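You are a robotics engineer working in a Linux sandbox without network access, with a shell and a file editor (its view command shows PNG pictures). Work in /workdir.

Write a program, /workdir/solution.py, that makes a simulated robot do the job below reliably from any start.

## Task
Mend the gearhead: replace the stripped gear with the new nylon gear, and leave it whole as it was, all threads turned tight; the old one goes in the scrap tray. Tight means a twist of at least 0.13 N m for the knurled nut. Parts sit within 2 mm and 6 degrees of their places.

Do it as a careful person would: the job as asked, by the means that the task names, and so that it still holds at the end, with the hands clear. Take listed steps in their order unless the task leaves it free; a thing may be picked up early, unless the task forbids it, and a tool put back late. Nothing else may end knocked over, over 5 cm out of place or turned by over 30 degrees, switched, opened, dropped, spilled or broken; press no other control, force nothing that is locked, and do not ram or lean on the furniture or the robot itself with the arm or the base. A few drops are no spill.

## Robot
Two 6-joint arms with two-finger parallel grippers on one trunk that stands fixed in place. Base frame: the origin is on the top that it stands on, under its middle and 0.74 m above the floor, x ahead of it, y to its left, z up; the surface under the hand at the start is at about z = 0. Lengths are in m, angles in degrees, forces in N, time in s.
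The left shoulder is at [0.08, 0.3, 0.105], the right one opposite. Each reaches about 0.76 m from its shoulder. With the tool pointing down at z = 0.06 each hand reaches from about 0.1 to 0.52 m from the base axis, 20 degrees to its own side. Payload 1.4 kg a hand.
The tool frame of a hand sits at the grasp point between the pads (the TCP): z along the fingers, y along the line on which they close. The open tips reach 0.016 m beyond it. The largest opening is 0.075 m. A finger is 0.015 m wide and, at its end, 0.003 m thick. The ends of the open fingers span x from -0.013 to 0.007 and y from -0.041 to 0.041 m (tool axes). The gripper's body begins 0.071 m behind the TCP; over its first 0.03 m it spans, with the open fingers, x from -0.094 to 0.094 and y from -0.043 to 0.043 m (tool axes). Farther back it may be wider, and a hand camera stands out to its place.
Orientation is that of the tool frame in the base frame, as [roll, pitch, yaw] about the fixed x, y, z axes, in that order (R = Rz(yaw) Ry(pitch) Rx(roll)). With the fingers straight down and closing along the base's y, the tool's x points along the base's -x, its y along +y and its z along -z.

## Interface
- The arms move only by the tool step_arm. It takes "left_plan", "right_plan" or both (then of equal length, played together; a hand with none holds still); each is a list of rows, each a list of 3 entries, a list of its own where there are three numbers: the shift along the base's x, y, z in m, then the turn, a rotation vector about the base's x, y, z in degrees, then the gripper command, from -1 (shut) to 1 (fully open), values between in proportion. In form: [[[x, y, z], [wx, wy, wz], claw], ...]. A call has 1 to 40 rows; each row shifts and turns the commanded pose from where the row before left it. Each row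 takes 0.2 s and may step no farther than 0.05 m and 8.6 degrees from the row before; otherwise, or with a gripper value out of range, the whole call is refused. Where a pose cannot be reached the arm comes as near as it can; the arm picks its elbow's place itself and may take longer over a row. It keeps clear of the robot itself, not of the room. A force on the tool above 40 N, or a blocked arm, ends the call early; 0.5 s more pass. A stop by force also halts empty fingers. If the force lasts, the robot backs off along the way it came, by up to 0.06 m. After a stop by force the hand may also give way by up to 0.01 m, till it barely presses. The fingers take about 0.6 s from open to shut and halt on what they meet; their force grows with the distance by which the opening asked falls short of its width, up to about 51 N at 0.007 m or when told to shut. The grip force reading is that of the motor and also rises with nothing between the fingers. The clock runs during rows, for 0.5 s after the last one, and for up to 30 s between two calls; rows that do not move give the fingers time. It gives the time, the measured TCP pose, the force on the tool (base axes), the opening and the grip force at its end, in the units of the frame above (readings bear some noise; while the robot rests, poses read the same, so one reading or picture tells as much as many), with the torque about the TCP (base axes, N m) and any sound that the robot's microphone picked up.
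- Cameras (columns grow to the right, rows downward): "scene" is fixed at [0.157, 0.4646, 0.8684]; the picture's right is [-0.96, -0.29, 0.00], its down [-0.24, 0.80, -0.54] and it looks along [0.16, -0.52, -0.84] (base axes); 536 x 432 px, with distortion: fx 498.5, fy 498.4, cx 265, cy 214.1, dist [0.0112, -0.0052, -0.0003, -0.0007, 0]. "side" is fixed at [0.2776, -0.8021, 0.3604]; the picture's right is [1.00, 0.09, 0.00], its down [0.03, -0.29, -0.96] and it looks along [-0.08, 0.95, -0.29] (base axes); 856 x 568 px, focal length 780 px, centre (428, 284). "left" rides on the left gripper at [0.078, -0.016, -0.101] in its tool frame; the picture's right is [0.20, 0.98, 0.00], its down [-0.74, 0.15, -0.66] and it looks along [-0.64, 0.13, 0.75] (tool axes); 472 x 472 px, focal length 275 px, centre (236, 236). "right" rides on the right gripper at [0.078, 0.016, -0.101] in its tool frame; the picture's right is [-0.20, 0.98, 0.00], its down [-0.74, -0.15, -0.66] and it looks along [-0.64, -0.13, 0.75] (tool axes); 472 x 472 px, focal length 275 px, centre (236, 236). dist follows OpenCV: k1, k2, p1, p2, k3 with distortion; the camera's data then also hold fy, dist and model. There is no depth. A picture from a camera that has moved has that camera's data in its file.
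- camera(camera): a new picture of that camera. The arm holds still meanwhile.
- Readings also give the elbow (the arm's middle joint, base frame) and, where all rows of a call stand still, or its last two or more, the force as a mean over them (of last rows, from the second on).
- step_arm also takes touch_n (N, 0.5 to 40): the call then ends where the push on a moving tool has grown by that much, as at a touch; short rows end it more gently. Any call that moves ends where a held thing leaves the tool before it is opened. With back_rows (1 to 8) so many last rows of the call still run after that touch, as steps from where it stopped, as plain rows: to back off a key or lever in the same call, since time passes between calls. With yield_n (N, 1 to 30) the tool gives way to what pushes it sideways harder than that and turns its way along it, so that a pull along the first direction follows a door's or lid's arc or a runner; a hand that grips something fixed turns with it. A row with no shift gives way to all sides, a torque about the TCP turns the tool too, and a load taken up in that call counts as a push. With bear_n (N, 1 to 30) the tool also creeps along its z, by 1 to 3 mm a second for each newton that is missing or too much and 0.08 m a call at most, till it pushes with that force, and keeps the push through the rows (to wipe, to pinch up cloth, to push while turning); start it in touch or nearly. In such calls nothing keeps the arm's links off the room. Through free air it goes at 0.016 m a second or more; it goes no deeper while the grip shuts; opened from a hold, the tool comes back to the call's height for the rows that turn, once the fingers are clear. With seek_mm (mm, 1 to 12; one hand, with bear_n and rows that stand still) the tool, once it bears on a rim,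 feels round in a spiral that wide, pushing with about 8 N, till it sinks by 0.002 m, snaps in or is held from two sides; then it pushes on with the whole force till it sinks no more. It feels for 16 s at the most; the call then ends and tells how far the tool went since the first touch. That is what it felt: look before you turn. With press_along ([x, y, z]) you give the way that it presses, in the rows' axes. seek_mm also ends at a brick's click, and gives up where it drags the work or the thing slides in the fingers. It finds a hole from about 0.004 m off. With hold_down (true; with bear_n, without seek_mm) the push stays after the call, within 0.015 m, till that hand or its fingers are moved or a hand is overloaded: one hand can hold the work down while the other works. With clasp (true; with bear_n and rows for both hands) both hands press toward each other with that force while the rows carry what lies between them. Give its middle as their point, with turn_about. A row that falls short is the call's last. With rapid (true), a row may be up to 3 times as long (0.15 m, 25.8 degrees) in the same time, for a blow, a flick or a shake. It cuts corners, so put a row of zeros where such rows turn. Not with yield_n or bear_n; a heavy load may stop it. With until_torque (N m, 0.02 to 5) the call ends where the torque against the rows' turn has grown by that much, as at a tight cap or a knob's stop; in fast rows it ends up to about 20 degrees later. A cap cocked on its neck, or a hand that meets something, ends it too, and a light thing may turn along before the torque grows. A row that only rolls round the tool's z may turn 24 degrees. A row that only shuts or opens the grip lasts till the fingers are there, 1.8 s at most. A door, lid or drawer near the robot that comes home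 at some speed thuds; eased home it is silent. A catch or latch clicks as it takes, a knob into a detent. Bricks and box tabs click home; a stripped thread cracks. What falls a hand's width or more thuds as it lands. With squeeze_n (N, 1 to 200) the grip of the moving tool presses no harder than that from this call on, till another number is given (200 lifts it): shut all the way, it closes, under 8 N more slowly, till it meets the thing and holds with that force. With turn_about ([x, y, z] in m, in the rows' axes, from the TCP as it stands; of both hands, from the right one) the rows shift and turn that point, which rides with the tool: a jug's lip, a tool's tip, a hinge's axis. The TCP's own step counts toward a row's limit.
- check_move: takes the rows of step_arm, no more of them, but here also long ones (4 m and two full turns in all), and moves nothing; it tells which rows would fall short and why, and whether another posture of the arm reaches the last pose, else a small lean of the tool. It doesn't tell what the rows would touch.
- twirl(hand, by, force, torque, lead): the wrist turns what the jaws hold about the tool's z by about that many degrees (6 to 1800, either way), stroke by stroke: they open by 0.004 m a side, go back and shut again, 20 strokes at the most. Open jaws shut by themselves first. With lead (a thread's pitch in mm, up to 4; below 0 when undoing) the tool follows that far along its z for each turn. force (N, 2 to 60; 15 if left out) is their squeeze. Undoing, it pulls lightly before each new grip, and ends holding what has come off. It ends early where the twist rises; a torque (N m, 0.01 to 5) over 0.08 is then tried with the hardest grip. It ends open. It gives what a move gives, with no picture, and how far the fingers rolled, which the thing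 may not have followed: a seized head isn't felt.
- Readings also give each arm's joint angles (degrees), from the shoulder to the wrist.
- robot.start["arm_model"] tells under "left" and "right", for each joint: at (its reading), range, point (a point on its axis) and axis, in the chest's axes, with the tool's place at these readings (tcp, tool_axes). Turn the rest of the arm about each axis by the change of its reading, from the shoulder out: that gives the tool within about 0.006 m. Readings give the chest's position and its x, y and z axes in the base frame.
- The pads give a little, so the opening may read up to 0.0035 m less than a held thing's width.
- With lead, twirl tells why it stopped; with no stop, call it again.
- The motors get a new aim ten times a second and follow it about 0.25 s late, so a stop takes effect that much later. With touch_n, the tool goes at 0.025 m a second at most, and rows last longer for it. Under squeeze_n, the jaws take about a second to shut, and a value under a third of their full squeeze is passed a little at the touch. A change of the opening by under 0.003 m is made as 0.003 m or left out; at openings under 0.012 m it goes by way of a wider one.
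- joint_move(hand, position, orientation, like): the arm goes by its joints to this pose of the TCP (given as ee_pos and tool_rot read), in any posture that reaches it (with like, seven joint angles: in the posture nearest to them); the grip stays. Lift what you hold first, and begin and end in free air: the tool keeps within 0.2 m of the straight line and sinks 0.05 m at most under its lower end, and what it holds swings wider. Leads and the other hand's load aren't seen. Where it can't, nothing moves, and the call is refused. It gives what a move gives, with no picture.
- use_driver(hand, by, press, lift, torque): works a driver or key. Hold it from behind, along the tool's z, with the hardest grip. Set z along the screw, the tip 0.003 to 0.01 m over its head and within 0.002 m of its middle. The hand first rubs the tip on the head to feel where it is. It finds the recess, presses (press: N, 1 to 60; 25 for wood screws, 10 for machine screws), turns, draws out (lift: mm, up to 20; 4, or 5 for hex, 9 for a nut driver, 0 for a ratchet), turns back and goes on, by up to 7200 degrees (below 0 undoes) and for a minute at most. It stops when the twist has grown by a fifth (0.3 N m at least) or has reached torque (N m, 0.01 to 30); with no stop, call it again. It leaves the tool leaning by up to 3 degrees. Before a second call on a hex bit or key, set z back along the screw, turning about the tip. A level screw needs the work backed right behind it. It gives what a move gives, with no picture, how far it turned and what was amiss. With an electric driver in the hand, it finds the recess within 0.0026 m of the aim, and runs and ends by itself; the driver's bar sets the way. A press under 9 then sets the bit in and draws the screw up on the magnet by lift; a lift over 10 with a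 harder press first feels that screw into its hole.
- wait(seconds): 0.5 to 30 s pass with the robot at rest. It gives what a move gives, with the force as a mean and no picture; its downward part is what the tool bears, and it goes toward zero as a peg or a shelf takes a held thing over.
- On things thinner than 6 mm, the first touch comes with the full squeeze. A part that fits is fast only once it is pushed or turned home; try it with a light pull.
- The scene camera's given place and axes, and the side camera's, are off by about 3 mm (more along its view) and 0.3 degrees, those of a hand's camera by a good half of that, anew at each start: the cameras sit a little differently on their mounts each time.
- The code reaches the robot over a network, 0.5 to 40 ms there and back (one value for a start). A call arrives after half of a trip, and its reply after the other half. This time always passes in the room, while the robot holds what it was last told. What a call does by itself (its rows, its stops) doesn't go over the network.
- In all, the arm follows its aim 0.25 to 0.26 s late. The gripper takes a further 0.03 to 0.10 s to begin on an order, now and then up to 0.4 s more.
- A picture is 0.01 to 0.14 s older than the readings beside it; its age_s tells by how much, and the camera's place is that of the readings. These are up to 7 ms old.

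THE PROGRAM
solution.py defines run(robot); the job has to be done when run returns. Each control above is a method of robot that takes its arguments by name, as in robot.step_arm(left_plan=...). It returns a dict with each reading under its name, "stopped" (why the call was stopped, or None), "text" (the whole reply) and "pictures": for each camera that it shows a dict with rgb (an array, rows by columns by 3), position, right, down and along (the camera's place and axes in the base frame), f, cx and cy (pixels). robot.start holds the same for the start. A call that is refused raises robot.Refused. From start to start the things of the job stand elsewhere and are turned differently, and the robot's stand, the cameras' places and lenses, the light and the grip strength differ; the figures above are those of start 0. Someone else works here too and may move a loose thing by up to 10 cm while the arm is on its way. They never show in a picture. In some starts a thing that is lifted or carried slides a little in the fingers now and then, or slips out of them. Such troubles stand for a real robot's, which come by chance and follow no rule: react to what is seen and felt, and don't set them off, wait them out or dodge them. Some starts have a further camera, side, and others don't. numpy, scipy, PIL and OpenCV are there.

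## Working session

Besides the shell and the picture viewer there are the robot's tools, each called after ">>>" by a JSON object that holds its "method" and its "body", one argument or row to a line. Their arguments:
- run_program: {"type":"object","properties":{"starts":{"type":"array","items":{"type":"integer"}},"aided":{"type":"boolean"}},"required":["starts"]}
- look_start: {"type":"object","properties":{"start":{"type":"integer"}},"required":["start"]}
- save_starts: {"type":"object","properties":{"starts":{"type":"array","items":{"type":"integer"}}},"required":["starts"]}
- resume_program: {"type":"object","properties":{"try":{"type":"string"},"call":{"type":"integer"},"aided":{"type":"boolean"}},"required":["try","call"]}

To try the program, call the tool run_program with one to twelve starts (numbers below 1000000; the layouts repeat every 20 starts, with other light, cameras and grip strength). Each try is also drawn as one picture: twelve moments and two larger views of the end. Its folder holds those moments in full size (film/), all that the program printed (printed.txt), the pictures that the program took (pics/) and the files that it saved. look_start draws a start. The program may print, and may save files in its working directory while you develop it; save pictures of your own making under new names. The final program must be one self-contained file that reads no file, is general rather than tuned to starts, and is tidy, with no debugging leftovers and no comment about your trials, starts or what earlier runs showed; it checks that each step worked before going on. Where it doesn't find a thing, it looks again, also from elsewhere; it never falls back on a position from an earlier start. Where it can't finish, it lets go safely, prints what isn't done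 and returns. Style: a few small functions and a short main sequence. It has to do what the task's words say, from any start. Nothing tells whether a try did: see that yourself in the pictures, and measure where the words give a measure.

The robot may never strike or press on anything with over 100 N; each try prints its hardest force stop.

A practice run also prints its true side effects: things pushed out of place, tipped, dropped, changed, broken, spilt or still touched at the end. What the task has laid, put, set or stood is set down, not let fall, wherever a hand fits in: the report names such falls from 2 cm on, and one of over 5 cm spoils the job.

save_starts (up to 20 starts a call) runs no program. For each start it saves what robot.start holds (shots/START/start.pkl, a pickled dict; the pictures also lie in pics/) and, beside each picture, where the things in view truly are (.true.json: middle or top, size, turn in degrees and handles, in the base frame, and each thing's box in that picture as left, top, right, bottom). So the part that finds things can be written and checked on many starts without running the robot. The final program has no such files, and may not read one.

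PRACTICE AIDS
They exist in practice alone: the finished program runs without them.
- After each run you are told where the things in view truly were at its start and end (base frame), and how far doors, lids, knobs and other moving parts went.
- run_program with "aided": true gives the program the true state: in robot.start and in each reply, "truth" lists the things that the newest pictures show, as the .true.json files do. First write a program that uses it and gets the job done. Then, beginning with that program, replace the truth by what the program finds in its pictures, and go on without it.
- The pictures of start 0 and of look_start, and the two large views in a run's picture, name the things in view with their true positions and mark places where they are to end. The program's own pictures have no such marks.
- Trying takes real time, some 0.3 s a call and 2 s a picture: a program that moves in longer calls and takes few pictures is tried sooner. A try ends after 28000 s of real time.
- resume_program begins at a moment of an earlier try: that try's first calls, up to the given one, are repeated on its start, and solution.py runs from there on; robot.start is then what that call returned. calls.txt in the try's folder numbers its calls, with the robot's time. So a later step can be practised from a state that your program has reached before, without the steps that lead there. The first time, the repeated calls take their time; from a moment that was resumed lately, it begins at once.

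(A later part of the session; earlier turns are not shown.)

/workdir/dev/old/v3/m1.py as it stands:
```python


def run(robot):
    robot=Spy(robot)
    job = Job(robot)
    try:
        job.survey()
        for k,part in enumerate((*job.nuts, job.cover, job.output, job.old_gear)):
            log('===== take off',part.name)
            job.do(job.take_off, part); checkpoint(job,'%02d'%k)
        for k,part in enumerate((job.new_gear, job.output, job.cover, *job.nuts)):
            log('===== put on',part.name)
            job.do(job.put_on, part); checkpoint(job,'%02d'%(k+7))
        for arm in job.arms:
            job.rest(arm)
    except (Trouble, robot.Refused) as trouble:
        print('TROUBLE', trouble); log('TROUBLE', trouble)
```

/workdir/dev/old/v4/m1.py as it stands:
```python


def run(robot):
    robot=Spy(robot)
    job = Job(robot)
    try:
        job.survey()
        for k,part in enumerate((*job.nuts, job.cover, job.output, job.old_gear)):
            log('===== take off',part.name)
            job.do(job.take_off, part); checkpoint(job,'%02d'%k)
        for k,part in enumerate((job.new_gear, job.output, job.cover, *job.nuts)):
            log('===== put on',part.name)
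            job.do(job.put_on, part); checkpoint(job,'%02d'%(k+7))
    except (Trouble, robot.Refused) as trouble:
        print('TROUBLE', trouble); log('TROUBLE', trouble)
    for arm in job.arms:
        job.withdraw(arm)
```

```bash
cd /workdir; sed -n 1,330p dev/c6*.py
```

```text
# ---------------------------------------------------------------- the job

TRUNK = [ring(AXIS, radius, top)[:, 0] for radius, top in ((0.052, 0.05), (0.035, 0.1), (0.018, 0.2))]
CLEAR = 18 * MM
TRIES = [level((0, 0, 0))] * 2 + [level(apply(spun(k * 2.4), [radius * MM, 0, 0]), turned * DEG) for k, (radius, turned)
                                  in enumerate([(0.9, 0), (0.9, 0), (0.9, 0), (0, 1), (0, -1), (1.8, 0), (1.8, 0), (1.8, 0)])]


class Job:
    def __init__(self, robot):
        self.robot, self.bench, self.frame = robot, Bench(), None
        self.arms = [Arm(robot, side) for side in ("right", "left")]
        self.resting, self.active = set(), self.arms[0]

    # ------------------------------------------------------------ looking

    def rest(self, arm):
        if arm not in self.resting:
            arm.travel(arm.facing(arm.foot + [0.2, 0.1 * arm.foot[1], 0]))
            self.resting.add(arm)

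    def use(self, arm):
        for other in self.arms:
            if other is not arm:
                self.rest(other)
        self.resting.discard(arm)
        self.active = arm
        return arm

    def overviews(self):
        for arm in self.arms:
            self.rest(arm)
        for name in ("scene", "side"):
            if name in self.robot.start["pictures"]:
                yield View(self.robot.camera(camera=name)["pictures"][name])

    def lay_out(self):
        def seat(centre, z):
            return self.frame @ pose([*centre, z])

        self.nuts = [Part("nut", NUT, seat(stud, COVER_TOP)) for stud in STUDS]
        self.cover = Part("cover", COVER, seat(AXIS, BASE_TOP))
        self.output = Part("output gear", OUTPUT_GEAR, seat(SHAFT, 0.0245))
        self.old_gear = Part("stripped gear", OLD_GEAR, seat(MIDDLE, 0.0315))
        self.new_gear = Part("new gear", NEW_GEAR, seat(MIDDLE, 0.0315), False)
        self.brass = Part("brass gear", BRASS_GEAR, seat(INPUT, 0.0245))
        self.tray = Part("scrap tray", TRAY, None, False)
        self.parts = [*self.nuts, self.cover, self.output, self.old_gear, self.new_gear, self.brass, self.tray]

    def survey(self):
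        """Finds the gearhead, the new gear and the scrap tray."""
        views = [View(self.robot.start["pictures"]["scene"]), *self.overviews()]
        for arm in self.arms:
            if not any(arm.find_mount() or arm.shift(0.02 * UP) for _ in range(3)):
                raise Trouble(f"the {arm.side} hand's camera does not show its fingers")
        self.find_frame(views)
        self.lay_out()
        for view in views:
            self.bench.see(view)
        for arm in self.arms[::-1]:
            views += self.take_bearings(arm)
        for part in self.new_gear, self.tray:
            score, found = max((self.search(view, part, self.frame, 0.5) for view in views), key=first)
            note("survey", (part.name, score, found[:3, 3] * 1000 if score else 0))
            part.pose = found if score > self.likely(part) else next(self.hunt(part))
        self.bench.bare |= self.bench.patch(self.new_gear.hull())

    def stand(self, arm, roll=0.0):
        """Takes a hand to where it has the gearhead in sight."""
        reach = (self.frame[:3, 3] - arm.foot) * [1, 1, 0]
        self.use(arm).travel(arm.facing(arm.foot + reach * min(1, 0.41 / norm(reach)), roll))

    def find_frame(self, views):
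        """Finds the gearhead, with the hands if need be, and makes sure from close by which way round it stands."""
        share, frame = max(map(find_gearhead, views), key=first)
        for arm in self.arms:
            if share < 0.55:
                self.use(arm).travel(arm.facing([0.22, 0.2 * arm.foot[1], 0]))
                share, frame = find_gearhead(arm.look(), 3)
        if share < 0.55:
            raise Trouble("the gearhead is not in sight")
        self.frame, arm = frame, self.arms[1]
        self.stand(arm)
        view, shape = arm.look(), gearhead_shape(None, STUDS, True, True)
        self.frame = max(frame, frame @ spun(np.pi), key=lambda T: view.register(shape, T, doubt(15, 2.5)).count)
        note("flip", ([view.register(shape, T, doubt(15, 2.5)).count for T in (frame, frame @ spun(np.pi))],))

    def take_bearings(self, arm):
        """Learns a hand's errors from pictures of the gearhead, and gives these pictures."""
        views = []
        for roll in np.array([0, 80, -80, -40, 40, 0]) * DEG:
            self.stand(arm, roll)
            if self.sight(arm):
                views.append(self.view)
            if len(views) == 3:
                return views
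        raise Trouble(f"the {arm.side} hand cannot make out the gearhead")

    def hulls(self, skip=None):
        """The things on the bench whose places are known; the gearhead's pale housing comes first."""
        parts = [part for part in self.parts if part.pose is not None and part is not skip]
        return [apply(self.frame, body) for body in HOUSING + FITTINGS] + sum((part.bodies(part.pose) for part in parts), [])

    def heights(self, part):
        return self.bench.heights(self.hulls(part) + TRUNK + [arm.base for arm in self.arms], None if part.pose is None else part.hull())

    def search(self, view, part, near, reach):
        return view.without(self.hulls(part)).search(part.kind, near[:3, 3] * [1, 1, 0], reach)

    def likely(self, part):
        """The score from which a patch is worth a closer look. A part that has been handled may have tumbled."""
        return 0.35 if part is self.tray else 0.68 if part.pose is None else 0.45

    def sight(self, arm):
        """Looks with a hand, and measures what it holds and where it is. Tells whether the gearhead showed."""
        view = arm.look()
        if arm.load is not None:
            self.check_hold(arm, view)
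            view = view.without([apply(view.pose @ inverse(arm.mount) @ arm.load.hold, arm.load.kind.hull)])
        nuts = [stud for stud, nut in zip(STUDS, self.nuts) if nut.fitted]
        shape = gearhead_shape(apply(inverse(self.frame), view.pose[:3, 3]), nuts, self.cover.fitted, self.output.fitted)
        located = arm.locate(view, self.frame, shape)
        view.pose, self.view = arm.pose() @ arm.mount, view
        self.taken = self.bench.see(view) if arm.fixes else np.zeros_like(self.bench.bare)
        note("at", apply(inverse(self.frame), arm.pose()[:3, 3]) * 1000)
        return located

    def check_hold(self, arm, view):
        """Measures how the held part sits in the fingers."""
        part, view = arm.load, view.without([])
        if part.rest is not None:
            return
        view.pose = arm.mount
        turns = [yaw for yaw in part.kind.turns if abs(yaw) < 9 * DEG]
        spread = doubt([2, 0.5, 0.5], [0.7, 1.5, 2 * (len(turns) > 1) + 0.01])
        near = variants(part.hold, (steps(0.002, 0.6 * MM), [0], [0]), turns)
        fit = view.measure(part.kind.shape, near, spread)
        note("hold", view, fit, fit.pose[:3, 3] * 1000, fit.pose[:2, 2] / DEG)
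        if fit.share < 0.48:
            wide = [variants(nudge(part.hold, [0, 0, 0, 0, tilt, 0]), (steps(0.01, MM), [0], steps(0.008, 4 * MM) + 0.004), turns)
                    for tilt in steps(21 * DEG, 7 * DEG)]
            slid = view.measure(part.kind.shape, np.concatenate(wide), spread + doubt([0, 0, 2], [0, 3, 0]), 10)
            note("slid", view, slid, slid.pose[:3, 3] * 1000, slid.pose[:2, 2] / DEG)
            fit = slid if slid.count > 1.25 * fit.count else fit
        if fit.share > 0.48 and fit.count > 11:
            part.hold = fit.pose

    def measure(self, part, near, reach):
        """Looks for the edges of a part that stands about at near in the newest picture."""
        kind, grid = part.kind, steps(reach, 0.7 * MM if part.kind.round else 1.5 * MM)
        fit = self.view.measure(kind.shape, variants(near, (grid, grid, [0]), kind.turns),
                                doubt([2, 2, 0.7], [0.3, 0.3, 2 * (len(kind.turns) > 1) + 0.01]))
        note(part.name, self.view, fit, fit.pose[:3, 3] * 1000, heading(fit.pose) / DEG)
        if fit.share > 0.72 and fit.count > 0.35 * len(kind.shape.pairs):
            return level(fit.pose[:3, 3], heading(fit.pose))
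        return None

    def spot(self, part):
        """Looks for a loose part in the newest picture, near where it was. Tells whether it showed."""
        for reach in 0.015, 0.13:
            score, found = self.search(self.view, part, part.pose, reach)
            note("search", (part.name, reach, score))
            if score > 0.55 and part is not self.tray:
                found = self.measure(part, found @ spun(heading(part.pose) * part.kind.round), 0.003)
            if score > 0.55 and found is not None:
                part.pose = found
                return True
        return False

    def has_room(self, arm, part, T):
        return self.bench.room(self.heights(part), arm, T, OPEN) > 0.01 and arm.lean(T) < 20 * DEG

    def look_from(self, arm, T):
        self.use(arm).travel(T, OPEN)
        self.sight(arm)
        return self.view

    def lookouts(self, part, near):
        """Pictures from the fixed cameras, and then from the hands wherever they have room."""
        for view in self.overviews():
            yield view.without([hand_points(arm.pose(), OPEN, arm.bearing(arm.pose()[:3, 3])) for arm in self.arms])
        stands = [(arm, arm.facing(apply(level(arm.foot * [1, 1, 0], bearing * np.sign(arm.foot[1])), [radius, 0, TRAVEL]), roll))
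                  for arm in self.arms for bearing in np.array([-70, -35, 0, 35]) * DEG
                  for radius, roll in ((0.35, 0), (0.25, 1.2), (0.25, -1.2))]
        for arm, stand in sorted(stands, key=lambda pair: norm((pair[1] - near)[:2, 3])):
            if self.has_room(arm, part, stand):
                yield self.look_from(arm, stand)

    def hunt(self, part):
        """Gives the likely poses of a lost part, from more and more pictures."""
        known, likely, tried = part.pose is not None, self.likely(part), []
        near = part.pose if known else self.frame
        for view in self.lookouts(part, near):
            view = view.without(TRUNK + [arm.base for arm in self.arms])
            if known and part.kind.round:
                view = self.bench.confine(view)
            for reach in 0.13, 0.5, 0.5:
                score, found = self.search(view, part, near, reach)
                note("hunt", (part.name, reach, score, found[:3, 3] * 1000 if score else 0))
                if score > likely:
                    view = view.without([apply(found, part.kind.hull)])
                    if sum(norm(gap(found, T)[:2]) < 0.03 for T in tried) < 2:
                        tried.append(found)
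                        yield found
        raise Trouble(f"the {part.name} is not to be found")

    def evidence(self, view, part):
        """For each pixel, how much it speaks for a part's being there (1) or against it (-1)."""
        hulls, other = self.hulls(part), view.mask("other")
        value = other * (2 - self.bench.confine(view.without(hulls)).blocked) - 1
        if part is self.cover:
            value = np.maximum(2 * view.mask("blue"), 0.7 * other) - 1
        elif part.kind.dark:
            housing, rest = (view.without(some).blocked for some in (hulls[:len(HOUSING)], hulls[len(HOUSING):]))
            value = np.where(housing, np.minimum(2 * view.mask("dark") - 1, 1 - rest), value)
        return value * (1 - view.blocked)

    def inspect(self, arm, part):
        """Looks at a part from all sides, and gives its pose however it lies, or None."""
        place, views = at_height(part.pose, TRAVEL)[:3, 3], []
        inward = (arm.foot - place) * [1, 1, 0] / norm((arm.foot - place)[:2])
        for roll in sorted(steps(101 * DEG, 50 * DEG), reverse=bool(arm.roll(arm.pose()) > 0)):
            stands = (arm.facing(place + back * inward, roll) for back in (0, 0.04, -0.04, 0.08, 0.12))
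            stand = next((T for T in stands if self.has_room(arm, part, T)), None)
            if stand is not None:
                views.append(self.look_from(arm, stand))
        if len(views) < 2:
            return None
        pictures = [(view, self.evidence(view, part)) for view in views]
        score, found = Silhouettes(part.kind, pictures, self.bench, self.heights(part)).find(place)
        note("LIES", views, None, part, found, score)
        return found if score > 0.1 else None

    # ------------------------------------------------------------ carrying

    def holds(self, arm, part):
        """The ways to hold a part in which this hand's wrist can bring it to its seat."""
        holds = [part.kind.held(grip) for grip in part.kind.grips]
        return [hold for hold in holds if part.kind.round or abs(arm.roll(part.seat @ inverse(hold))) < SPAN]

    def grasp(self, arm, part, T, holds=None, heights=None):
        """The best tool pose for a part that stands on the bench at T, with its cost."""
        heights, best = self.heights(part) if heights is None else heights, (np.inf, None)
        for hold in holds or self.holds(arm, part):
            tool = T @ inverse(hold)
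            tight = max(0, 0.01 - self.bench.room(heights, arm, tool, part.kind.width + SLACK + 4 * MM))
            cost = tight / (2 * MM) + 0.2 * abs(arm.roll(tool)) + 4 * arm.stops_near(tool)
            if cost < best[0] and tight < 0.06:
                best = min(best, (cost + arm.lean(raised(tool, 0.02)) / (2 * DEG), tool), key=first)
        return best

    def take(self, arm, part, tool, width, rest=None):
        """Comes down round a part and shuts the fingers."""
        arm.move(raised(tool, 0.004), lead=arm.lag(), pace=0.012)
        arm.settle(tool, MM, 3)
        arm.move(0.0, STILL)
        if not arm.holds(width):
            raise Mishap(f"the {part.name} is not in the fingers")
        hold = inverse(arm.pose()) @ part.pose
        hold[1, 3] = 0
        if not part.fitted:
            self.bench.bare |= self.bench.patch(part.hull())
        self.have(arm, part, hold, rest)

    def have(self, arm, part, hold, rest=None):
        """Notes how a part sits in the fingers that have just shut on it."""
        arm.load, part.pose, part.fitted = part, None, False
        part.hold, part.rest, part.width = hold, rest, arm.read("opening")
        self.check_hold(arm, arm.look())
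        part.gripped = part.hold

    def draw_up(self, arm):
        """Raises the held part slowly till it is free of any pins."""
        arm.move(*arm.way(arm.pose(), raised(arm.pose(), arm.load.kind.entry + 0.01), 0.005), lead=arm.lag())

    def carry(self, arm, tool):
        """Takes the held part to above a tool pose, no higher than it has to be, so that it cannot fall far."""
        part, here = arm.load, arm.pose()
        heights = np.maximum(cv2.dilate(self.heights(part), np.ones((5, 5))), 0.015)
        way = [here, *arm.way(here, at_height(tool, here[2, 3]), 0.025)]
        needs = [T[2, 3] + CLEAR - self.bench.room(heights, arm, T, part.width, part.bodies(T @ part.hold)) for T in way]
        needs = [min(max(needs[:k + 2]), max(needs[max(k - 1, 0):]), TRAVEL + 0.02) for k in range(len(way))]
        note("carry", (np.array(needs) * 1000,))
        arm.move(*map(at_height, way, needs), pace=0.035)

    def release(self, arm, height=0.0):
        """Opens the fingers; the part stays where it stands."""
        part, arm.load = arm.load, None
        T = arm.pose() @ part.hold
        part.pose = at_height(level(T[:3, 3], heading(T)), height)
        arm.move(min(OPEN, part.width + SLACK), raised(arm.pose(), 0.03), lead=arm.lag(), pace=0.015)

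    def set_down(self, arm, tool, height=0.0):
        """Lowers the held part till it stands, and lets go."""
        arm.move(raised(tool, 0.008), lead=arm.lag(), pace=0.025)
        arm.sink(raised(tool, -0.012), 3 * MM, 0.006)
        note("set down", (arm.pose()[2, 3] - tool[2, 3]) * 1000)
        self.release(arm, height)

    def turned_holds(self, part):
        hold = part.hold if part.rest is None else part.hold @ part.rest
        return [hold @ spun(yaw) for yaw in (ANY_WAY if part.kind.round else (0, np.pi))]

    def free_spot(self, arm, taker):
        """A place on bare mat for the held part: on this hand's side, or where the taker's can have it, too."""
        part, hands = arm.load, {arm, taker or arm}
        heights, near = self.heights(part), self.frame[:3, 3] + [-0.05, 0.4 * sum(hand.foot[1] for hand in hands), 0]
        for margin, inner, outer in (0.026, 0.22, 0.39), (0.02, 0.18, 0.41), (0.014, 0.16, 0.44):
            for spot in self.bench.spots(heights, part.kind, heading(self.frame), near, margin):
                if all(inner < norm((spot[:3, 3] - hand.foot)[:2]) < outer for hand in hands):
                    cost, tool = self.grasp(arm, part, spot, self.turned_holds(part), heights)
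                    if cost < 1 and (taker is None or self.grasp(taker, part, tool @ part.hold, None, heights)[0] < 1):
                        return tool @ part.hold
        raise Trouble(f"there is no room for the {part.name}")

    def park(self, arm, taker=None):
        """Stands the held part on the mat, at a spot that still looks bare from close by."""
        part = arm.load
        for _ in range(4):
            spot = self.free_spot(arm, taker)
            self.carry(arm, spot @ inverse(part.hold))
            self.sight(arm)
            patch = self.bench.patch(apply(spot, part.kind.hull))
            note("spot", (spot[:3, 3] * 1000, (patch & self.taken).sum(), patch.sum()))
            if (patch & self.taken).sum() < 0.3 * patch.sum():
                return self.set_down(arm, spot @ inverse(part.hold))
            self.bench.bare &= ~self.taken
        raise Trouble(f"there is no room for the {part.name}")
```

```bash
cd /workdir; sed -n 330,600p dev/c6*.py; cat dev/c7*.py dev/c0_head.txt dev/m1.py dev/m2.py dev/d1.py dev/inject.py
```

```text
        raise Trouble(f"there is no room for the {part.name}")

    def pick(self, arm, part):
        """Tries once to pick up a loose part: True if it is held, False if it was elsewhere, None if it didn't show."""
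        tool = self.grasp(arm, part, part.pose)[1]
        self.use(arm).travel(tool, min(OPEN, part.kind.width + 2 * SLACK))
        for rise in 0.03, None:
            self.sight(arm)
            if not self.spot(part):
                return None
            last, (cost, tool) = tool, self.grasp(arm, part, part.pose)
            if tool is None or norm(gap(tool, last)[:2]) > (0.02 if rise else 0.006):
                return False
            arm.move(*arm.way(arm.pose(), raised(tool, rise or 0.02)), min(OPEN, part.kind.width + SLACK + 4 * MM),
                     lead=arm.lag())
        self.take(arm, part, tool, part.kind.width)
        return True

    def pinch(self, arm, part):
        """The best way to take a tumbled part: its cost, the tool's pose, the part's width there and its rest."""
        best, heights = (np.inf,), self.heights(part)
        for body, placed in zip(part.kind.bodies, part.bodies(part.pose)):
            width = np.ptp(body[:, 0])
            for tool, rest in pinches(part.kind, part.pose, body):
                tight = max(0, 0.008 - self.bench.room(heights, arm, tool, min(OPEN, width + 1.5 * SLACK)))
                cost = tight / (2 * MM) + 4 * np.arccos(rest[2, 2]) + 6 * abs(tool[2, 1]) + 3 * (1 + tool[2, 2])
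                cost += 0.3 * abs(arm.roll(tool)) + 4 * arm.stops_near(tool) + (width < part.kind.hull[:, 0].max())
                if cost < best[0] and tight < 0.02 and abs(arm.roll(tool)) < 100 * DEG:
                    best = min(best, (cost + arm.lean(tool, raised(tool, 0.03)) / (2 * DEG), tool, width, rest), key=first)
            heights = self.bench.stack(heights, [placed])
        return best

    def set_up(self, part):
        """Sets a tumbled part on the mat, as upright as the hand can. False if the part showed, None if it didn't."""
        arm, last = self.nearest(part.pose), part.pose
        found = self.inspect(arm, part)
        if found is None:
            return None
        part.pose = found
        cost, *way = self.pinch(arm, part)
        note("pinch", (cost, *((way[0][:3, 3] * 1000, way[0][:3, 2], way[1], np.arccos(way[2][2, 2]) / DEG) if way else ())))
        if cost < np.inf and norm((part.hull().mean(0) - last[:3, 3])[:2]) < 0.025:
            arm.travel(way[0], min(OPEN, way[1] + 1.5 * SLACK))
            self.sight(arm)
            arm.move(raised(way[0], 0.035), lead=arm.lag())
            self.sight(arm)
            self.take(arm, part, *way)
            self.draw_up(arm)
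            self.park(arm)
        part.pose = level(part.hull().mean(0) * [1, 1, 0], heading(part.pose))
        return False

    def fetch(self, arm, part):
        """Gets a loose part into this hand from wherever it is; the other hand brings it nearer if need be."""
        if arm.load is part and part.rest is None:
            return
        for hand in self.arms:
            if hand.load is part:
                self.park(hand, arm)
        guesses, shown = self.hunt(part), None if part.pose is None else True
        for _ in range(12):
            if shown is None:
                part.pose = next(guesses)
            costs = {hand: self.grasp(hand, part, part.pose)[0] for hand in self.arms}
            hand = arm if costs[arm] < min(costs.values()) + 1.5 else min(costs, key=costs.get)
            shown = self.pick(hand, part) if costs[hand] < np.inf else None
            if shown and hand is arm and part.hold[2, 2] < -np.cos(3 * DEG):
                return
            if shown:
                self.park(hand, arm)
            if shown is None:
                shown = self.set_up(part)
        raise Trouble(f"the {part.name} cannot be picked up")

    # ------------------------------------------------------------ the gearhead

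    def along(self, arm, tools):
        """Of some tool poses, the one with the camera looking along the gearhead."""
        return min(tools, key=lambda tool: 2 * abs(wrap(heading(tool) - heading(self.frame) - np.pi / 2, np.pi))
                   + abs(arm.roll(tool)))

    def seat_grasp(self, arm, part):
        return self.along(arm, [part.seat @ inverse(hold) for hold in self.holds(arm, part)])

    def nearest(self, T):
        return min(self.arms, key=lambda arm: norm((T[:3, 3] - arm.foot)[:2]))

    def arm_for(self, part):
        if part.kind is NUT:
            return self.nearest(part.seat)
        return min(self.arms, key=lambda arm: arm.lean(raised(self.seat_grasp(arm, part), part.kind.entry + 0.006)) / DEG
                   + (arm.side == "left"))

    def approach(self, arm, part, tool):
        """Brings the open fingers over a fitted part, and makes sure of where they are."""
        arm.travel(tool, min(OPEN, part.kind.width + SLACK + 8 * MM * (part.kind is not NUT)))
        self.sight(arm)
        arm.move(raised(tool, 0.025), lead=arm.lag())
        if not self.sight(arm):
            raise Mishap("the gearhead is not where it was seen")

    def lift_out(self, arm, part):
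        """Draws a fitted part straight up off its pins."""
        tool = self.seat_grasp(arm, part)
        self.approach(arm, part, tool)
        self.take(arm, part, tool, part.kind.width)
        self.draw_up(arm)

    def line_up(self, arm, seat):
        """Brings the held part to rest just over the pins of a seat."""
        part, over = arm.load, raised(seat, arm.load.kind.entry + 0.003)
        if part.has_slid():
            raise Mishap(f"the {part.name} has slid in the fingers")
        arm.move(*arm.way(arm.pose(), raised(over, 0.004) @ inverse(part.hold)), lead=arm.lag())
        arm.settle(over @ inverse(part.hold), 0.5 * MM, 2)
        for _ in range(3):
            self.sight(arm)
            note("miss", gap(arm.pose() @ part.hold, seat) * np.repeat([1000, 1 / DEG], 3))
            if arm.settle(over @ inverse(part.hold), 0.45 * MM):
                break

    def meshing_seats(self, part):
        """The seats of a part, turned so that a gear's teeth fall between those of the pinion that drives it."""
        if not part.kind.teeth:
            return [part.seat]
        driver = self.new_gear if part is self.output else self.brass
        phase = (heading(self.frame) - heading(driver.pose)) * PINION
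        return [level(part.seat[:3, 3], heading(self.frame) + (phase + k * 2 * np.pi) / part.kind.teeth)
                for k in range(part.kind.teeth)]

    def push_home(self, arm, seat):
        """Lowers a part that is on its pins; a gear is turned a little if its teeth meet. Tells whether it is home."""
        part = arm.load
        for share in (0, 1 / 3, -1 / 3, 1 / 6, 1 / 2) if part.kind.teeth else (0, 0):
            tool = seat @ spun(share * 2 * np.pi / max(part.kind.teeth, 1)) @ inverse(part.hold)
            if share:
                arm.settle(at_height(tool, arm.pose()[2, 3] + 0.003), MM, 3)
            arm.sink(raised(tool, -0.003), 3 * MM)
            self.sight(arm)
            note("home", gap(arm.pose() @ part.hold, seat) * np.repeat([1000, 1 / DEG], 3))
            if (arm.pose() @ part.hold)[2, 3] < seat[2, 3] + 1.5 * MM:
                return True
        return False

    def insert(self, arm, part):
        """Sets the held part on its pins."""
        tool = self.along(arm, [seat @ inverse(part.hold) for seat in self.meshing_seats(part)])
        part.seat = tool @ part.hold
        self.carry(arm, tool)
        self.sight(arm)
        for shift in TRIES:
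            seat = part.seat @ shift
            self.line_up(arm, seat)
            if arm.sink(raised(seat, part.kind.entry - 0.004) @ inverse(part.hold), 1.5 * MM) and self.push_home(arm, seat):
                self.release(arm, seat[2, 3])
                part.fitted = True
                return
        raise Mishap(f"the {part.name} does not go onto its seat")

    def unscrew(self, arm, nut):
        """Turns a nut off its stud and holds it."""
        wrench = Wrench(arm, nut.seat[:3, 3])
        self.approach(arm, nut, wrench.tool(wrench.low))
        arm.move(wrench.tool(wrench.low), lead=arm.lag(), pace=0.012)
        wrench.undo()
        self.have(arm, nut, NUT.held(0))

    def screw_on(self, arm, nut):
        """Starts the held nut on its stud and turns it tight."""
        nut.hold = nut.hold @ spun(heading(inverse(nut.hold)))
        wrench = Wrench(arm, nut.seat[:3, 3] + [0, 0, NUT.entry])
        self.carry(arm, wrench.tool(wrench.high))
        self.sight(arm)
        for shift in TRIES[1:5]:
            self.line_up(arm, level(nut.seat[:3, 3], heading(wrench.tool(wrench.high))) @ shift)
            if wrench.start(nut):
                arm.load, nut.pose, nut.fitted = None, nut.seat, True
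                return wrench.tighten()
        raise Mishap("a nut does not take its thread")

    # ------------------------------------------------------------ the steps

    def remove(self, arm, part):
        if part.fitted:
            (self.unscrew if part.kind is NUT else self.lift_out)(self.use(arm), part)

    def take_off(self, part):
        """Takes a part off the gearhead, and stands it on the mat or, if it is scrap, in the tray."""
        arm = self.arm_for(part)
        self.remove(arm, part)
        if part is self.old_gear:
            return self.scrap(part)
        self.fetch(arm, part)
        self.park(arm)

    def scrap(self, part):
        """Stands a part in the middle of the scrap tray."""
        guesses, shown = self.hunt(self.tray), self.tray.pose is not None
        for roll in np.tile([0, 70, -70], 3) * DEG:
            if not shown:
                for arm in self.arms:
                    if arm.load is part:
                        self.park(arm)
                self.tray.pose = next(guesses)
            arm = self.nearest(self.tray.pose)
            self.fetch(arm, part)
            last = self.tray.pose
            arm.travel(arm.facing(last[:3, 3], roll))
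            self.sight(arm)
            shown = self.spot(self.tray)
            if shown and norm(gap(self.tray.pose, last)[:2]) < 0.025:
                floor, holds = raised(self.tray.pose, TRAY_FLOOR), self.turned_holds(part)
                tool = self.grasp(arm, part, floor, holds, self.heights(self.tray))[1]
                if tool is not None:
                    arm.travel(tool)
                    self.set_down(arm, tool, TRAY_FLOOR)
                    arm.travel(arm.pose())
                    self.sight(arm)
                    return self.measure(part, part.pose, 0.004)
        raise Trouble("the scrap tray cannot be reached")

    def put_on(self, part):
        """Fetches a part and fits it."""
        arm = self.arm_for(part)
        self.remove(arm, part)
        self.fetch(arm, part)
        (self.screw_on if part.kind is NUT else self.insert)(arm, part)

    def recover(self, part):
        """Frees the hand after a mishap, and looks for where the part has got to."""
        arm = self.active
        if arm.load is not None and arm.holds(part.width):
            return self.park(arm)
        if arm.load is not None:
            arm.load, part.pose = None, arm.pose() @ part.hold
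        arm.move(min(OPEN, max(part.kind.width, arm.read("opening")) + SLACK))
        arm.travel(arm.pose())
        if part.pose is None:
            return
        part.fitted = False
        if norm(gap(part.pose, part.seat)[:2]) < 0.03:
            self.sight(arm)
            part.fitted = any(self.measure(part, raised(part.seat, rise), MM) is not None for rise in (0, 0.003, 0.006))
        part.pose = part.seat if part.fitted else level(part.pose[:3, 3] * [1, 1, 0], heading(part.pose))

    def do(self, step, part):
        note("STEP", self, None, step.__name__, part.name)
        for attempt in range(6):
            try:
                if attempt:
                    self.recover(part)
                return step(part)
            except Mishap as mishap:
                print(f"{mishap}; trying again".capitalize())
                note("MISHAP", str(mishap))
        raise Trouble(f"the {part.name} keeps going wrong")

    def withdraw(self, arm):
        """Sets down what a hand still holds, and takes the hand out of the way."""
        for _ in range(3):
            try:
                if arm.load is not None and arm.holds(arm.load.width):
                    self.park(self.use(arm))
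                arm.load = None
                if arm not in self.resting:
                    arm.move(min(OPEN, arm.read("opening") + SLACK))
                return self.rest(arm)
            except (Trouble, self.robot.Refused) as trouble:
                print(f"The {arm.side} hand is not clear yet: {trouble}")


def run(robot):
    job, todo = Job(robot), []
    try:
        job.survey()
        todo += [(job.take_off, part) for part in (*job.nuts, job.cover, job.output, job.old_gear)]
        todo += [(job.put_on, part) for part in (job.new_gear, job.output, job.cover, *job.nuts)]
        while todo:
            job.do(*todo[0])
            del todo[0]
    except (Trouble, robot.Refused) as trouble:
        note("TROUBLE", str(trouble))
        undone = ", ".join(f"{step.__name__.replace('_', ' ')} the {part.name}" for step, part in todo)
        print(f"Stopped: {trouble}. Not done: {undone or 'the whole job'}.")
    for arm in job.arms:
        job.withdraw(arm)
"""Mends the gearhead: takes it apart, scraps the stripped gear, fits the new one and closes it again.

The fixed cameras find the things. The hands' cameras measure each grasp and each seat against the
gearhead's own edges, which also tells how far the soft arms lie from their readings.
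"""


_run = run
def run(robot): _run(Spy(robot))


_run = run
def run(robot):
    robot.start["pictures"].pop("side", None)
    _run(Spy(robot))


# development only: opens the fingers on the way, to see how dropped parts land
DROP = dict(row=None, rng=None)
_play = Arm.play
def play(self, rows, **options):
    if self.load is not None and DROP['row'] is not None:
        moving = [k for k, (step, jaws) in enumerate(rows) if norm(step[:3]) > 0]
        if len(moving) > DROP['row']:
            k = moving[DROP['row']]; DROP['row'] = None
            wide = min(OPEN, self.load.kind.width + 0.008)
            rows = rows[:k] + [(step, wide) for step, _ in rows[k:k + 2]]
            log('@@@@@ injected drop of', self.load.name)
        else:
            DROP['row'] -= len(moving)
    return _play(self, rows, **options)
Arm.play = play

NAMES = {'nut': 'knurled nut', 'cover': 'gearhead cover', 'new gear': 'new nylon gear'}
def run(robot):
    rng = np.random.default_rng(int(robot.start['pictures']['scene']['rgb'].sum()))
    robot = Spy(robot); job = Job(robot); job.survey(); data = []
    def pack(v): return dict(rgb=v.rgb, pose=v.pose, focal=v.focal, centre=v.centre, lens=v.lens, blocked=v.blocked > .5)
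    def shoot(arm, truth):
        out = []
        for roll in np.array([80, 0, -80]) * DEG:
            job.stand(arm, roll); arm.move(OPEN); job.sight(arm); out.append(pack(job.view)); truth.append(robot.last.get('truth', []))
        return out
    def trial(part, rows):
        arm = job.arm_for(part)
        before = shoot(arm, [])
        if part.fitted:
            if part.kind is NUT:
                job.remove(arm, part); DROP['row'] = int(rng.integers(*rows))
            else: DROP['row'] = int(rng.integers(*rows))
        else:
            job.fetch(arm, part); DROP['row'] = int(rng.integers(*rows))
        try:
            job.remove(arm, part); job.park(arm); log('NO DROP'); DROP['row'] = None; return None
        except Mishap as m: log('mishap', m)
        was = arm.pose() @ part.hold; arm.load = None
        arm.travel(arm.pose(), OPEN); robot.wait(seconds=2)
        truth = []; after = shoot(arm, truth)
        fixed = [pack(v) for v in job.overviews()]; truth.append(robot.last.get('truth', []))
        name = NAMES.get(part.name, part.name); known = [p.pose[:3, 3] for p in job.nuts if p.pose is not None and part.kind is NUT]
        found = [t for T in truth for t in T if t['name'] == name and all(norm(np.array(t['centre'][:2]) - k[:2]) > .008 for k in known)]
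        t = found[-1] if found else None; close = []
        if t:
            c = np.array(t['centre']); rel = apply(inverse(job.frame), c)
            print(part.name, 'from', (apply(inverse(job.frame), was[:3, 3]) * 1000).round(), 'to', (rel * 1000).round(), 'tilt', t['tilt'], 'yaw', t['yaw'])
            hand = job.nearest(level(c))
            if .16 < norm((c - hand.foot)[:2]) < .43:
                for roll in np.array([-60, 30]) * DEG:
                    job.use(hand).travel(hand.facing(c, roll), OPEN); job.sight(hand); close.append(pack(job.view))
            part.pose = level([*c[:2], 0], job_yaw(t, part))
        else: print(part.name, 'lost')
        data.append(dict(name=part.name, before=before, after=after, close=close, fixed=fixed, truth=t, frame=job.frame, was=was,
                         parts=[(p.name, p.pose, p.fitted, p.seat) for p in job.parts], index=job.parts.index(part), bare=job.bench.bare.copy()))
        save('data', data)
        return rel if t else np.ones(3)
    def job_yaw(t, part): return (t['yaw'] + 90) * DEG
    def on_gearhead(rel): return rel is not None and abs(rel[0]) < .04 and abs(rel[1]) < .08
    try:
        for nut in job.nuts:
            rel = trial(nut, (0, 9))
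            if rel is not None and norm(rel[:2] - apply(inverse(job.frame), nut.seat[:3, 3])[:2]) < .003:
                nut.fitted, nut.pose = True, nut.seat; job.do(job.take_off, nut)
        if rng.random() < .3:
            if on_gearhead(trial(job.cover, (7, 18))): return
        else: job.do(job.take_off, job.cover)
        if on_gearhead(trial(job.output, (3, 14))): 
            if rng.random() < 2: trial(job.new_gear, (1, 12)); return
        trial(job.old_gear, (4, 14))
        trial(job.new_gear, (1, 12))
    except (Trouble, robot.Refused) as trouble:
        print('TROUBLE', trouble)


# development only: opens the fingers on the way, to see how dropped parts land
DROP = dict(row=None, rng=None)
_play = Arm.play
def play(self, rows, **options):
    if self.load is not None and DROP['row'] is not None:
        moving = [k for k, (step, jaws) in enumerate(rows) if norm(step[:3]) > 0]
        if len(moving) > DROP['row']:
            k = moving[DROP['row']]; DROP['row'] = None
            wide = min(OPEN, self.load.kind.width + 0.008)
            rows = rows[:k] + [(step, wide) for step, _ in rows[k:k + 2]]
            log('@@@@@ injected drop of', self.load.name)
        else:
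            DROP['row'] -= len(moving)
    return _play(self, rows, **options)
Arm.play = play
```

```bash
cd /workdir; cat dev/fake.py dev/devtools.py dev/show.sh dev/ed.py dev/weak.py
```

```text
"""kinematic stand-in: checks row limits and reach for all layouts"""
import sys,os,copy,time; sys.path.insert(0,'/workdir/dev')
import numpy as np,cv2,lay,devtools,off
from scipy.spatial.transform import Rotation as Ro
os.makedirs('/tmp/off',exist_ok=True); os.chdir('/tmp/off')
src=open('/workdir/solution.py').read(); ims=[]
for s in map(int,sys.argv[1:]) if sys.argv[1:] else range(20):
    ns={}; exec(compile(src,'/workdir/solution.py','exec'),ns); st=lay.start(s); J={}
    ns['Spy']=lambda r,*a:r; ns['note']=lambda *a:None
    oi=ns['Job'].__init__
    def ini(self,r): oi(self,r); J['job']=self
    ns['Job'].__init__=ini
    def loc(self,*a): self.fixes+=1; return True
    ns['Arm'].locate=loc; ns['Arm'].find_mount=lambda s:True
    def sight(self,arm):
        arm.fixes+=1; self.taken=np.zeros_like(self.bench.bare); R.pics+=1; self.view=ns['View'](st['pictures']['scene'])
        return True
    ns['Job'].sight=sight; ns['Job'].check_hold=lambda *a:None; ns['Job'].measure=lambda s,p,n,r:n
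    def hunt(self,p):
        n={'new gear':'new nylon gear'}.get(p.name,p.name); T=lay.truth(s); print('HUNT',n,end=' '); yield ns['level']([*T[n]['centre'][:2],0],np.radians(T[n]['yaw']))
    ns['Job'].hunt=hunt; ns['Job'].spot=lambda s,p:True; ns['Arm'].holds=lambda s,k:True
    ns['checkpoint']=lambda *a:None; ns['log']=lambda *a:None
    osv=ns['Job'].survey
    def sv(self):
        osv(self); T=lay.truth(s)
        for p,n in((self.tray,'scrap tray'),(self.new_gear,'new nylon gear')):
            if p.pose is None: p.pose=ns['level']([*T[n]['centre'][:2],0],np.radians(T[n]['yaw']))
    ns['Job'].survey=sv
    def pull(self):
        f=sys._getframe(1); return f.f_code.co_name=='undo' and f.f_locals['self'].turned>2060*np.pi/180
    ns['Arm'].pull=pull
    ot=ns['Wrench'].turn
    def tn(self,r): ot(self,r); return max(0,self.turned-2060*np.pi/180)*.065
    ns['Wrench'].turn=tn
    osd=ns['Job'].set_down; leans=[]
    def sd(self,arm,tool,h=0.):
        leans.append('%s:%s%.0f'%(arm.load.name[:3],arm.side[0],arm.lean(tool)*57.3)); osd(self,arm,tool,h)
    ns['Job'].set_down=sd
    ol=ns['Job'].line_up
    def lu(self,arm,seat):
        leans.append('>%s:%s%.0f'%(arm.load.name[:3],arm.side[0],arm.lean(ns['raised'](seat,arm.load.kind.entry+.003)@np.linalg.inv(arm.load.hold))*57.3)); ol(self,arm,seat)
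    ns['Job'].line_up=lu
    class R:
        start=st; cur=dict(st); t=0; pics=0; lean=0; track=[]
        class Refused(Exception): pass
        def camera(s,camera): return st
        def step_arm(s,rapid=False,**kw):
            for side in('left','right'):
                pl=kw.get(side+'_plan')
                if pl is None: continue
                assert 1<=len(pl)<=40
                p=np.array(R.cur[side+'_ee_pos']); M=Ro.from_euler('xyz',R.cur[side+'_tool_rot'],True)
                for d,w,g in pl:
                    k=3 if rapid else 1
                    assert np.linalg.norm(d)<=.05*k and np.linalg.norm(w)<=8.6*k and -1<=g<=1
                    p=p+d; M=Ro.from_rotvec(w,degrees=True)*M; R.t+=.2; R.track.append(p)
                    R.lean=max(R.lean,np.degrees(np.arccos(min(1,-M.as_matrix()[2,2]))))
                R.t+=.5; R.cur=dict(R.cur); R.cur[side+'_ee_pos']=p.tolist(); R.cur[side+'_tool_rot']=M.as_euler('xyz',True).tolist()
                R.cur['stopped']=None; o=(g+1)*.0375
                if o<.005:
                    f=sys._getframe(1); o=.0175
                    while f:
                        if 'cover' in f.f_code.co_name: o=.057
                        f=f.f_back
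                R.cur[side+'_opening']=o
            return R.cur
    t=time.time(); print(s,end=' '); ns['run'](R()); job=J['job']
    print('sim %.0f pics %d lean %.0f cpu %.1f'%(R.t,R.pics,R.lean,time.time()-t),*leans)
    H=job.bench.heights(job.hulls()); im=cv2.applyColorMap(np.uint8(np.clip(H/.08,0,1)*255),cv2.COLORMAP_VIRIDIS)
    for c in job.bench.cells(np.array(R.track)): im[c[1],c[0]]=(0,0,255)
    im=cv2.resize(im[40:260,20:170].transpose(1,0,2)[::-1,::-1],None,fx=1.7,fy=1.7,interpolation=cv2.INTER_NEAREST); cv2.putText(im,str(s),(5,20),0,.7,(0,0,0),2); ims.append(np.pad(im,((0,4),(0,4),(0,0))))
off.tile(ims,'/workdir/pics/z1.png')
import pickle,time,os,sys,numpy as np,cv2
np.set_printoptions(precision=3,suppress=True,linewidth=200)
T0=time.time(); LOG=[None]; CNT=[0]; STEP=[-1]; QUIET=[False,False]
def load(run):
    out=[]
    with open('/workdir/runs/%s/trace.pkl'%run,'rb') as f:
        while True:
            try: out.append(pickle.load(f))
            except EOFError: return out
def log(*a):
    if any(QUIET): return
    if LOG[0] is None: LOG[0]=open('log.txt','a',buffering=1)
    print(*a,file=LOG[0])
def note(tag,view=None,fit=None,*more):
    if any(QUIET): return
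    if tag=='STEP':
        STEP[0]+=1; checkpoint(view,'%02d'%STEP[0]); return log('=====',more[0].replace('_',' '),more[1])
    if tag=='LIES':
        part,T,score=more; ims=[]; log('  # LIES',part.name,'score %.2f'%score,(T[:3,3]*1000).round(),'tilt %.0f'%np.degrees(np.arccos(np.clip(T[2,2],-1,1))),'views',len(view))
        for v in view:
            im=v.rgb[...,::-1].copy()
            for b in part.bodies(T): cv2.polylines(im,[cv2.convexHull(np.int32(v.project(b)*8))],True,(0,0,255),1,cv2.LINE_AA,3)
            ims.append(im[:380])
        os.makedirs('fits',exist_ok=True); cv2.imwrite('fits/%03d_lies.jpg'%CNT[0],np.hstack(ims)); return
    if fit is None: return log('  #',tag,*[np.round(v,2) if isinstance(v,(float,np.ndarray)) else v for v in (view if isinstance(view,tuple) else (view,))])
    log('  #',tag,'share %.2f n %d'%(fit.share,fit.count),np.round(fit.x*1000,1),*more)
    im=cv2.resize(view.rgb[...,::-1],None,fx=2,fy=2,interpolation=cv2.INTER_CUBIC).copy()
    for p,s,h in zip(fit.pixels,fit.seen,fit.hit):
        if s: cv2.circle(im,tuple(np.int32(np.clip((p+.5)*16,-1e5,1e5))),8,(0,0,255) if h else (255,0,255),-1,cv2.LINE_AA,3)
    os.makedirs('fits',exist_ok=True); cv2.imwrite('fits/%03d_%s.jpg'%(CNT[0],tag.replace(' ','_')),im[:720])
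def brief(t):
    return ' | '.join('%s %s t%s y%s'%(x['name'][:14],(np.array(x['centre'])*1000).round().astype(int).tolist(),x['tilt'],int(x['yaw'])) for x in t if 'centre' in x and x['name'].split()[-1] in('nut','gear','cover'))
class Spy:
    def __init__(s,r,replay=None):
        s.r=r; s.start=r.start; s.Refused=r.Refused; s.f=open('trace.pkl','wb'); s.tr=None; s.old=[]
        if replay:
            s.old=load(replay[0])[:replay[1]+1]; s.start=s.old.pop(0)[2]; QUIET[0]=True
        pickle.dump(('start',{},s.start),s.f); s.last=s.start
    def __getattr__(s,name):
        def f(**kw):
            t=time.time(); CNT[0]+=1
            if not s.old: QUIET[0]=False
            try:
                if s.old:
                    n,kw0,r=s.old.pop(0)
                    if n!=name: QUIET[0]=False; log('REPLAY MISMATCH',CNT[0],n,name); raise SystemExit('replay mismatch')
                    kw=kw0
                else: r=getattr(s.r,name)(**kw)
            except s.Refused as e: log(CNT[0],name,'REFUSED',e); raise
            s.last=r
            pickle.dump((name,kw,{k:v for k,v in r.items() if k!='text'}),s.f); s.f.flush()
            h=kw.get('hand') or ('left' if 'left_plan' in kw else 'right')
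            o={k:(round(v,3) if isinstance(v,float) else v) for k,v in kw.items() if not k.endswith('plan')}
            if name=='camera': log(CNT[0],name,kw['camera'])
            else:
                pl=kw.get(h+'_plan'); d=''
                if pl: d='n%d d%s w%s g%.1f'%(len(pl),(np.sum([x[0] for x in pl],0)*1000).round(1),np.sum([x[1] for x in pl],0).round(1),(pl[-1][2]+1)*37.5)
                ex=[f'{k}: {v}' for k,v in r.items() if k not in ('text','truth','pictures','stopped','clock') and not k.startswith(('left_','right_','chest')) and 'joints allow' not in k]
                o.pop('rapid',0)
                if 'clock' in r: log(CNT[0],name[:4],h[0],d,o or '','-> t%.0f/%.0f'%(r['clock'],time.time()-T0),(np.array(r[h+'_ee_pos'])*1000).round(1),'F',r.get(h+'_mean force',r[h+'_wrist_force']),'Mz',r[h+'_moment'][2],'o%.1f gf%.0f'%(r[h+'_opening']*1000,r[h+'_finger_force']),r['stopped'] or '',*ex)
                else: log(CNT[0],name,o,*ex)
            if r.get('truth'):
                b=set(brief(r['truth']).split(' | '))
                if s.tr is not None and b-s.tr: log('     truth:',' | '.join(sorted(b-s.tr)))
                s.tr=b
            return r
        return f
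def save(name,obj): pickle.dump(obj,open(name+'.pkl','wb'))
ARM=('aim','jaws','error','spread','looked_at','fixes','mount','angles')
def checkpoint(job,name):
    st=dict(call=CNT[0],start=job.robot.start,frame=job.frame,bare=job.bench.bare,resting=[a.side for a in job.resting],
        arms={a.side:({k:getattr(a,k) for k in ARM},{k:v for k,v in a.reply.items() if k!='pictures'},None if a.load is None else job.parts.index(a.load)) for a in job.arms},
        parts=[(p.name,p.pose,p.fitted,p.hold,p.seat) for p in job.parts])
    pickle.dump(st,open('cp%s.pkl'%name,'wb')); log('=== checkpoint',name,'after call',CNT[0])
def restore(Job,spy,path):
    st=pickle.load(open('/workdir/runs/'+path+'.pkl','rb')); spy.start=st['start']; CNT[0]=st['call']
    job=Job(spy); job.frame=st['frame']; job.bench.bare=st['bare']; job.lay_out()
    for p,(n,ps,f,h,seat) in zip(job.parts,st['parts']):
        assert p.name==n,(p.name,n); p.pose,p.fitted,p.hold=ps,f,h
        if seat is not None: p.seat=seat
    for a in job.arms:
        d,a.reply,l=st['arms'][a.side]; a.__dict__.update(d); a.load=None if l is None else job.parts[l]
        if a.side in st['resting']: job.resting.add(a)
        else: job.active=a
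    return job
#!/bin/bash
# show.sh run [from [to]] : compact log
awk -v a=${2:-0} -v b=${3:-99999} '/^[0-9]+ /{n=$1} n>=a&&n<=b' /workdir/runs/$1/log.txt | sed -E 's/knurled //g; s/ +/ /g; s/\[ /[/g; s/stopped in row.*//; s/gearhead //g' | cut -c1-${W:-170}
def sub(f,a,b):
    s=open(f).read(); assert s.count(a)==1,(f,a,s.count(a)); open(f,'w').write(s.replace(a,b))
def cut(f,a,b,new):
    s=open(f).read(); i=s.index(a); j=s.index(b,i) if b else len(s); open(f,'w').write(s[:i]+new+s[j:])
import sys,re,numpy as np
for run in sys.argv[1:]:
    L=open('/workdir/runs/%s/log.txt'%run).read().split('\n'); n=0; step=''; out=[]; n0=0; miss=0; loc=[]; hold=[]; ev=[]
    for l in L+['===== end']:
        m=re.match(r'(\d+) ',l)
        if m: n=int(m.group(1))
        if l.startswith('====='):
            if step: out.append('%s:%d%s'%(step,n-n0,'/m%d'%miss if miss else ''))
            step=''.join(w[:3] for w in l.split()[2:4]); n0=n; miss=0
        if '# miss' in l: miss+=1
        m=re.search(r'# (\D+) share ([\d.]+) n (\d+)',l)
        if m:
            t,s,c=m.group(1),float(m.group(2)),int(m.group(3))
            if (t=='locate' and s<.62 and c>30) or (t not in('locate',) and s<.68) or 'JOLT' in l or t=='slid': ev.append('%d %s %.2f/%d%s'%(n,t,s,c,' JOLT' if 'JOLT' in l else ''))
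        if re.search('MISHAP|TROUBLE|# hunt|0.13 ',l) and '#' in l[:4] and '# turn' not in l and re.search('MISHAP|TROUBLE|# hunt|# search',l): ev.append('%d %s'%(n,l.strip()[2:60]))
    print(run,*out); print('    ',' | '.join(ev))
```

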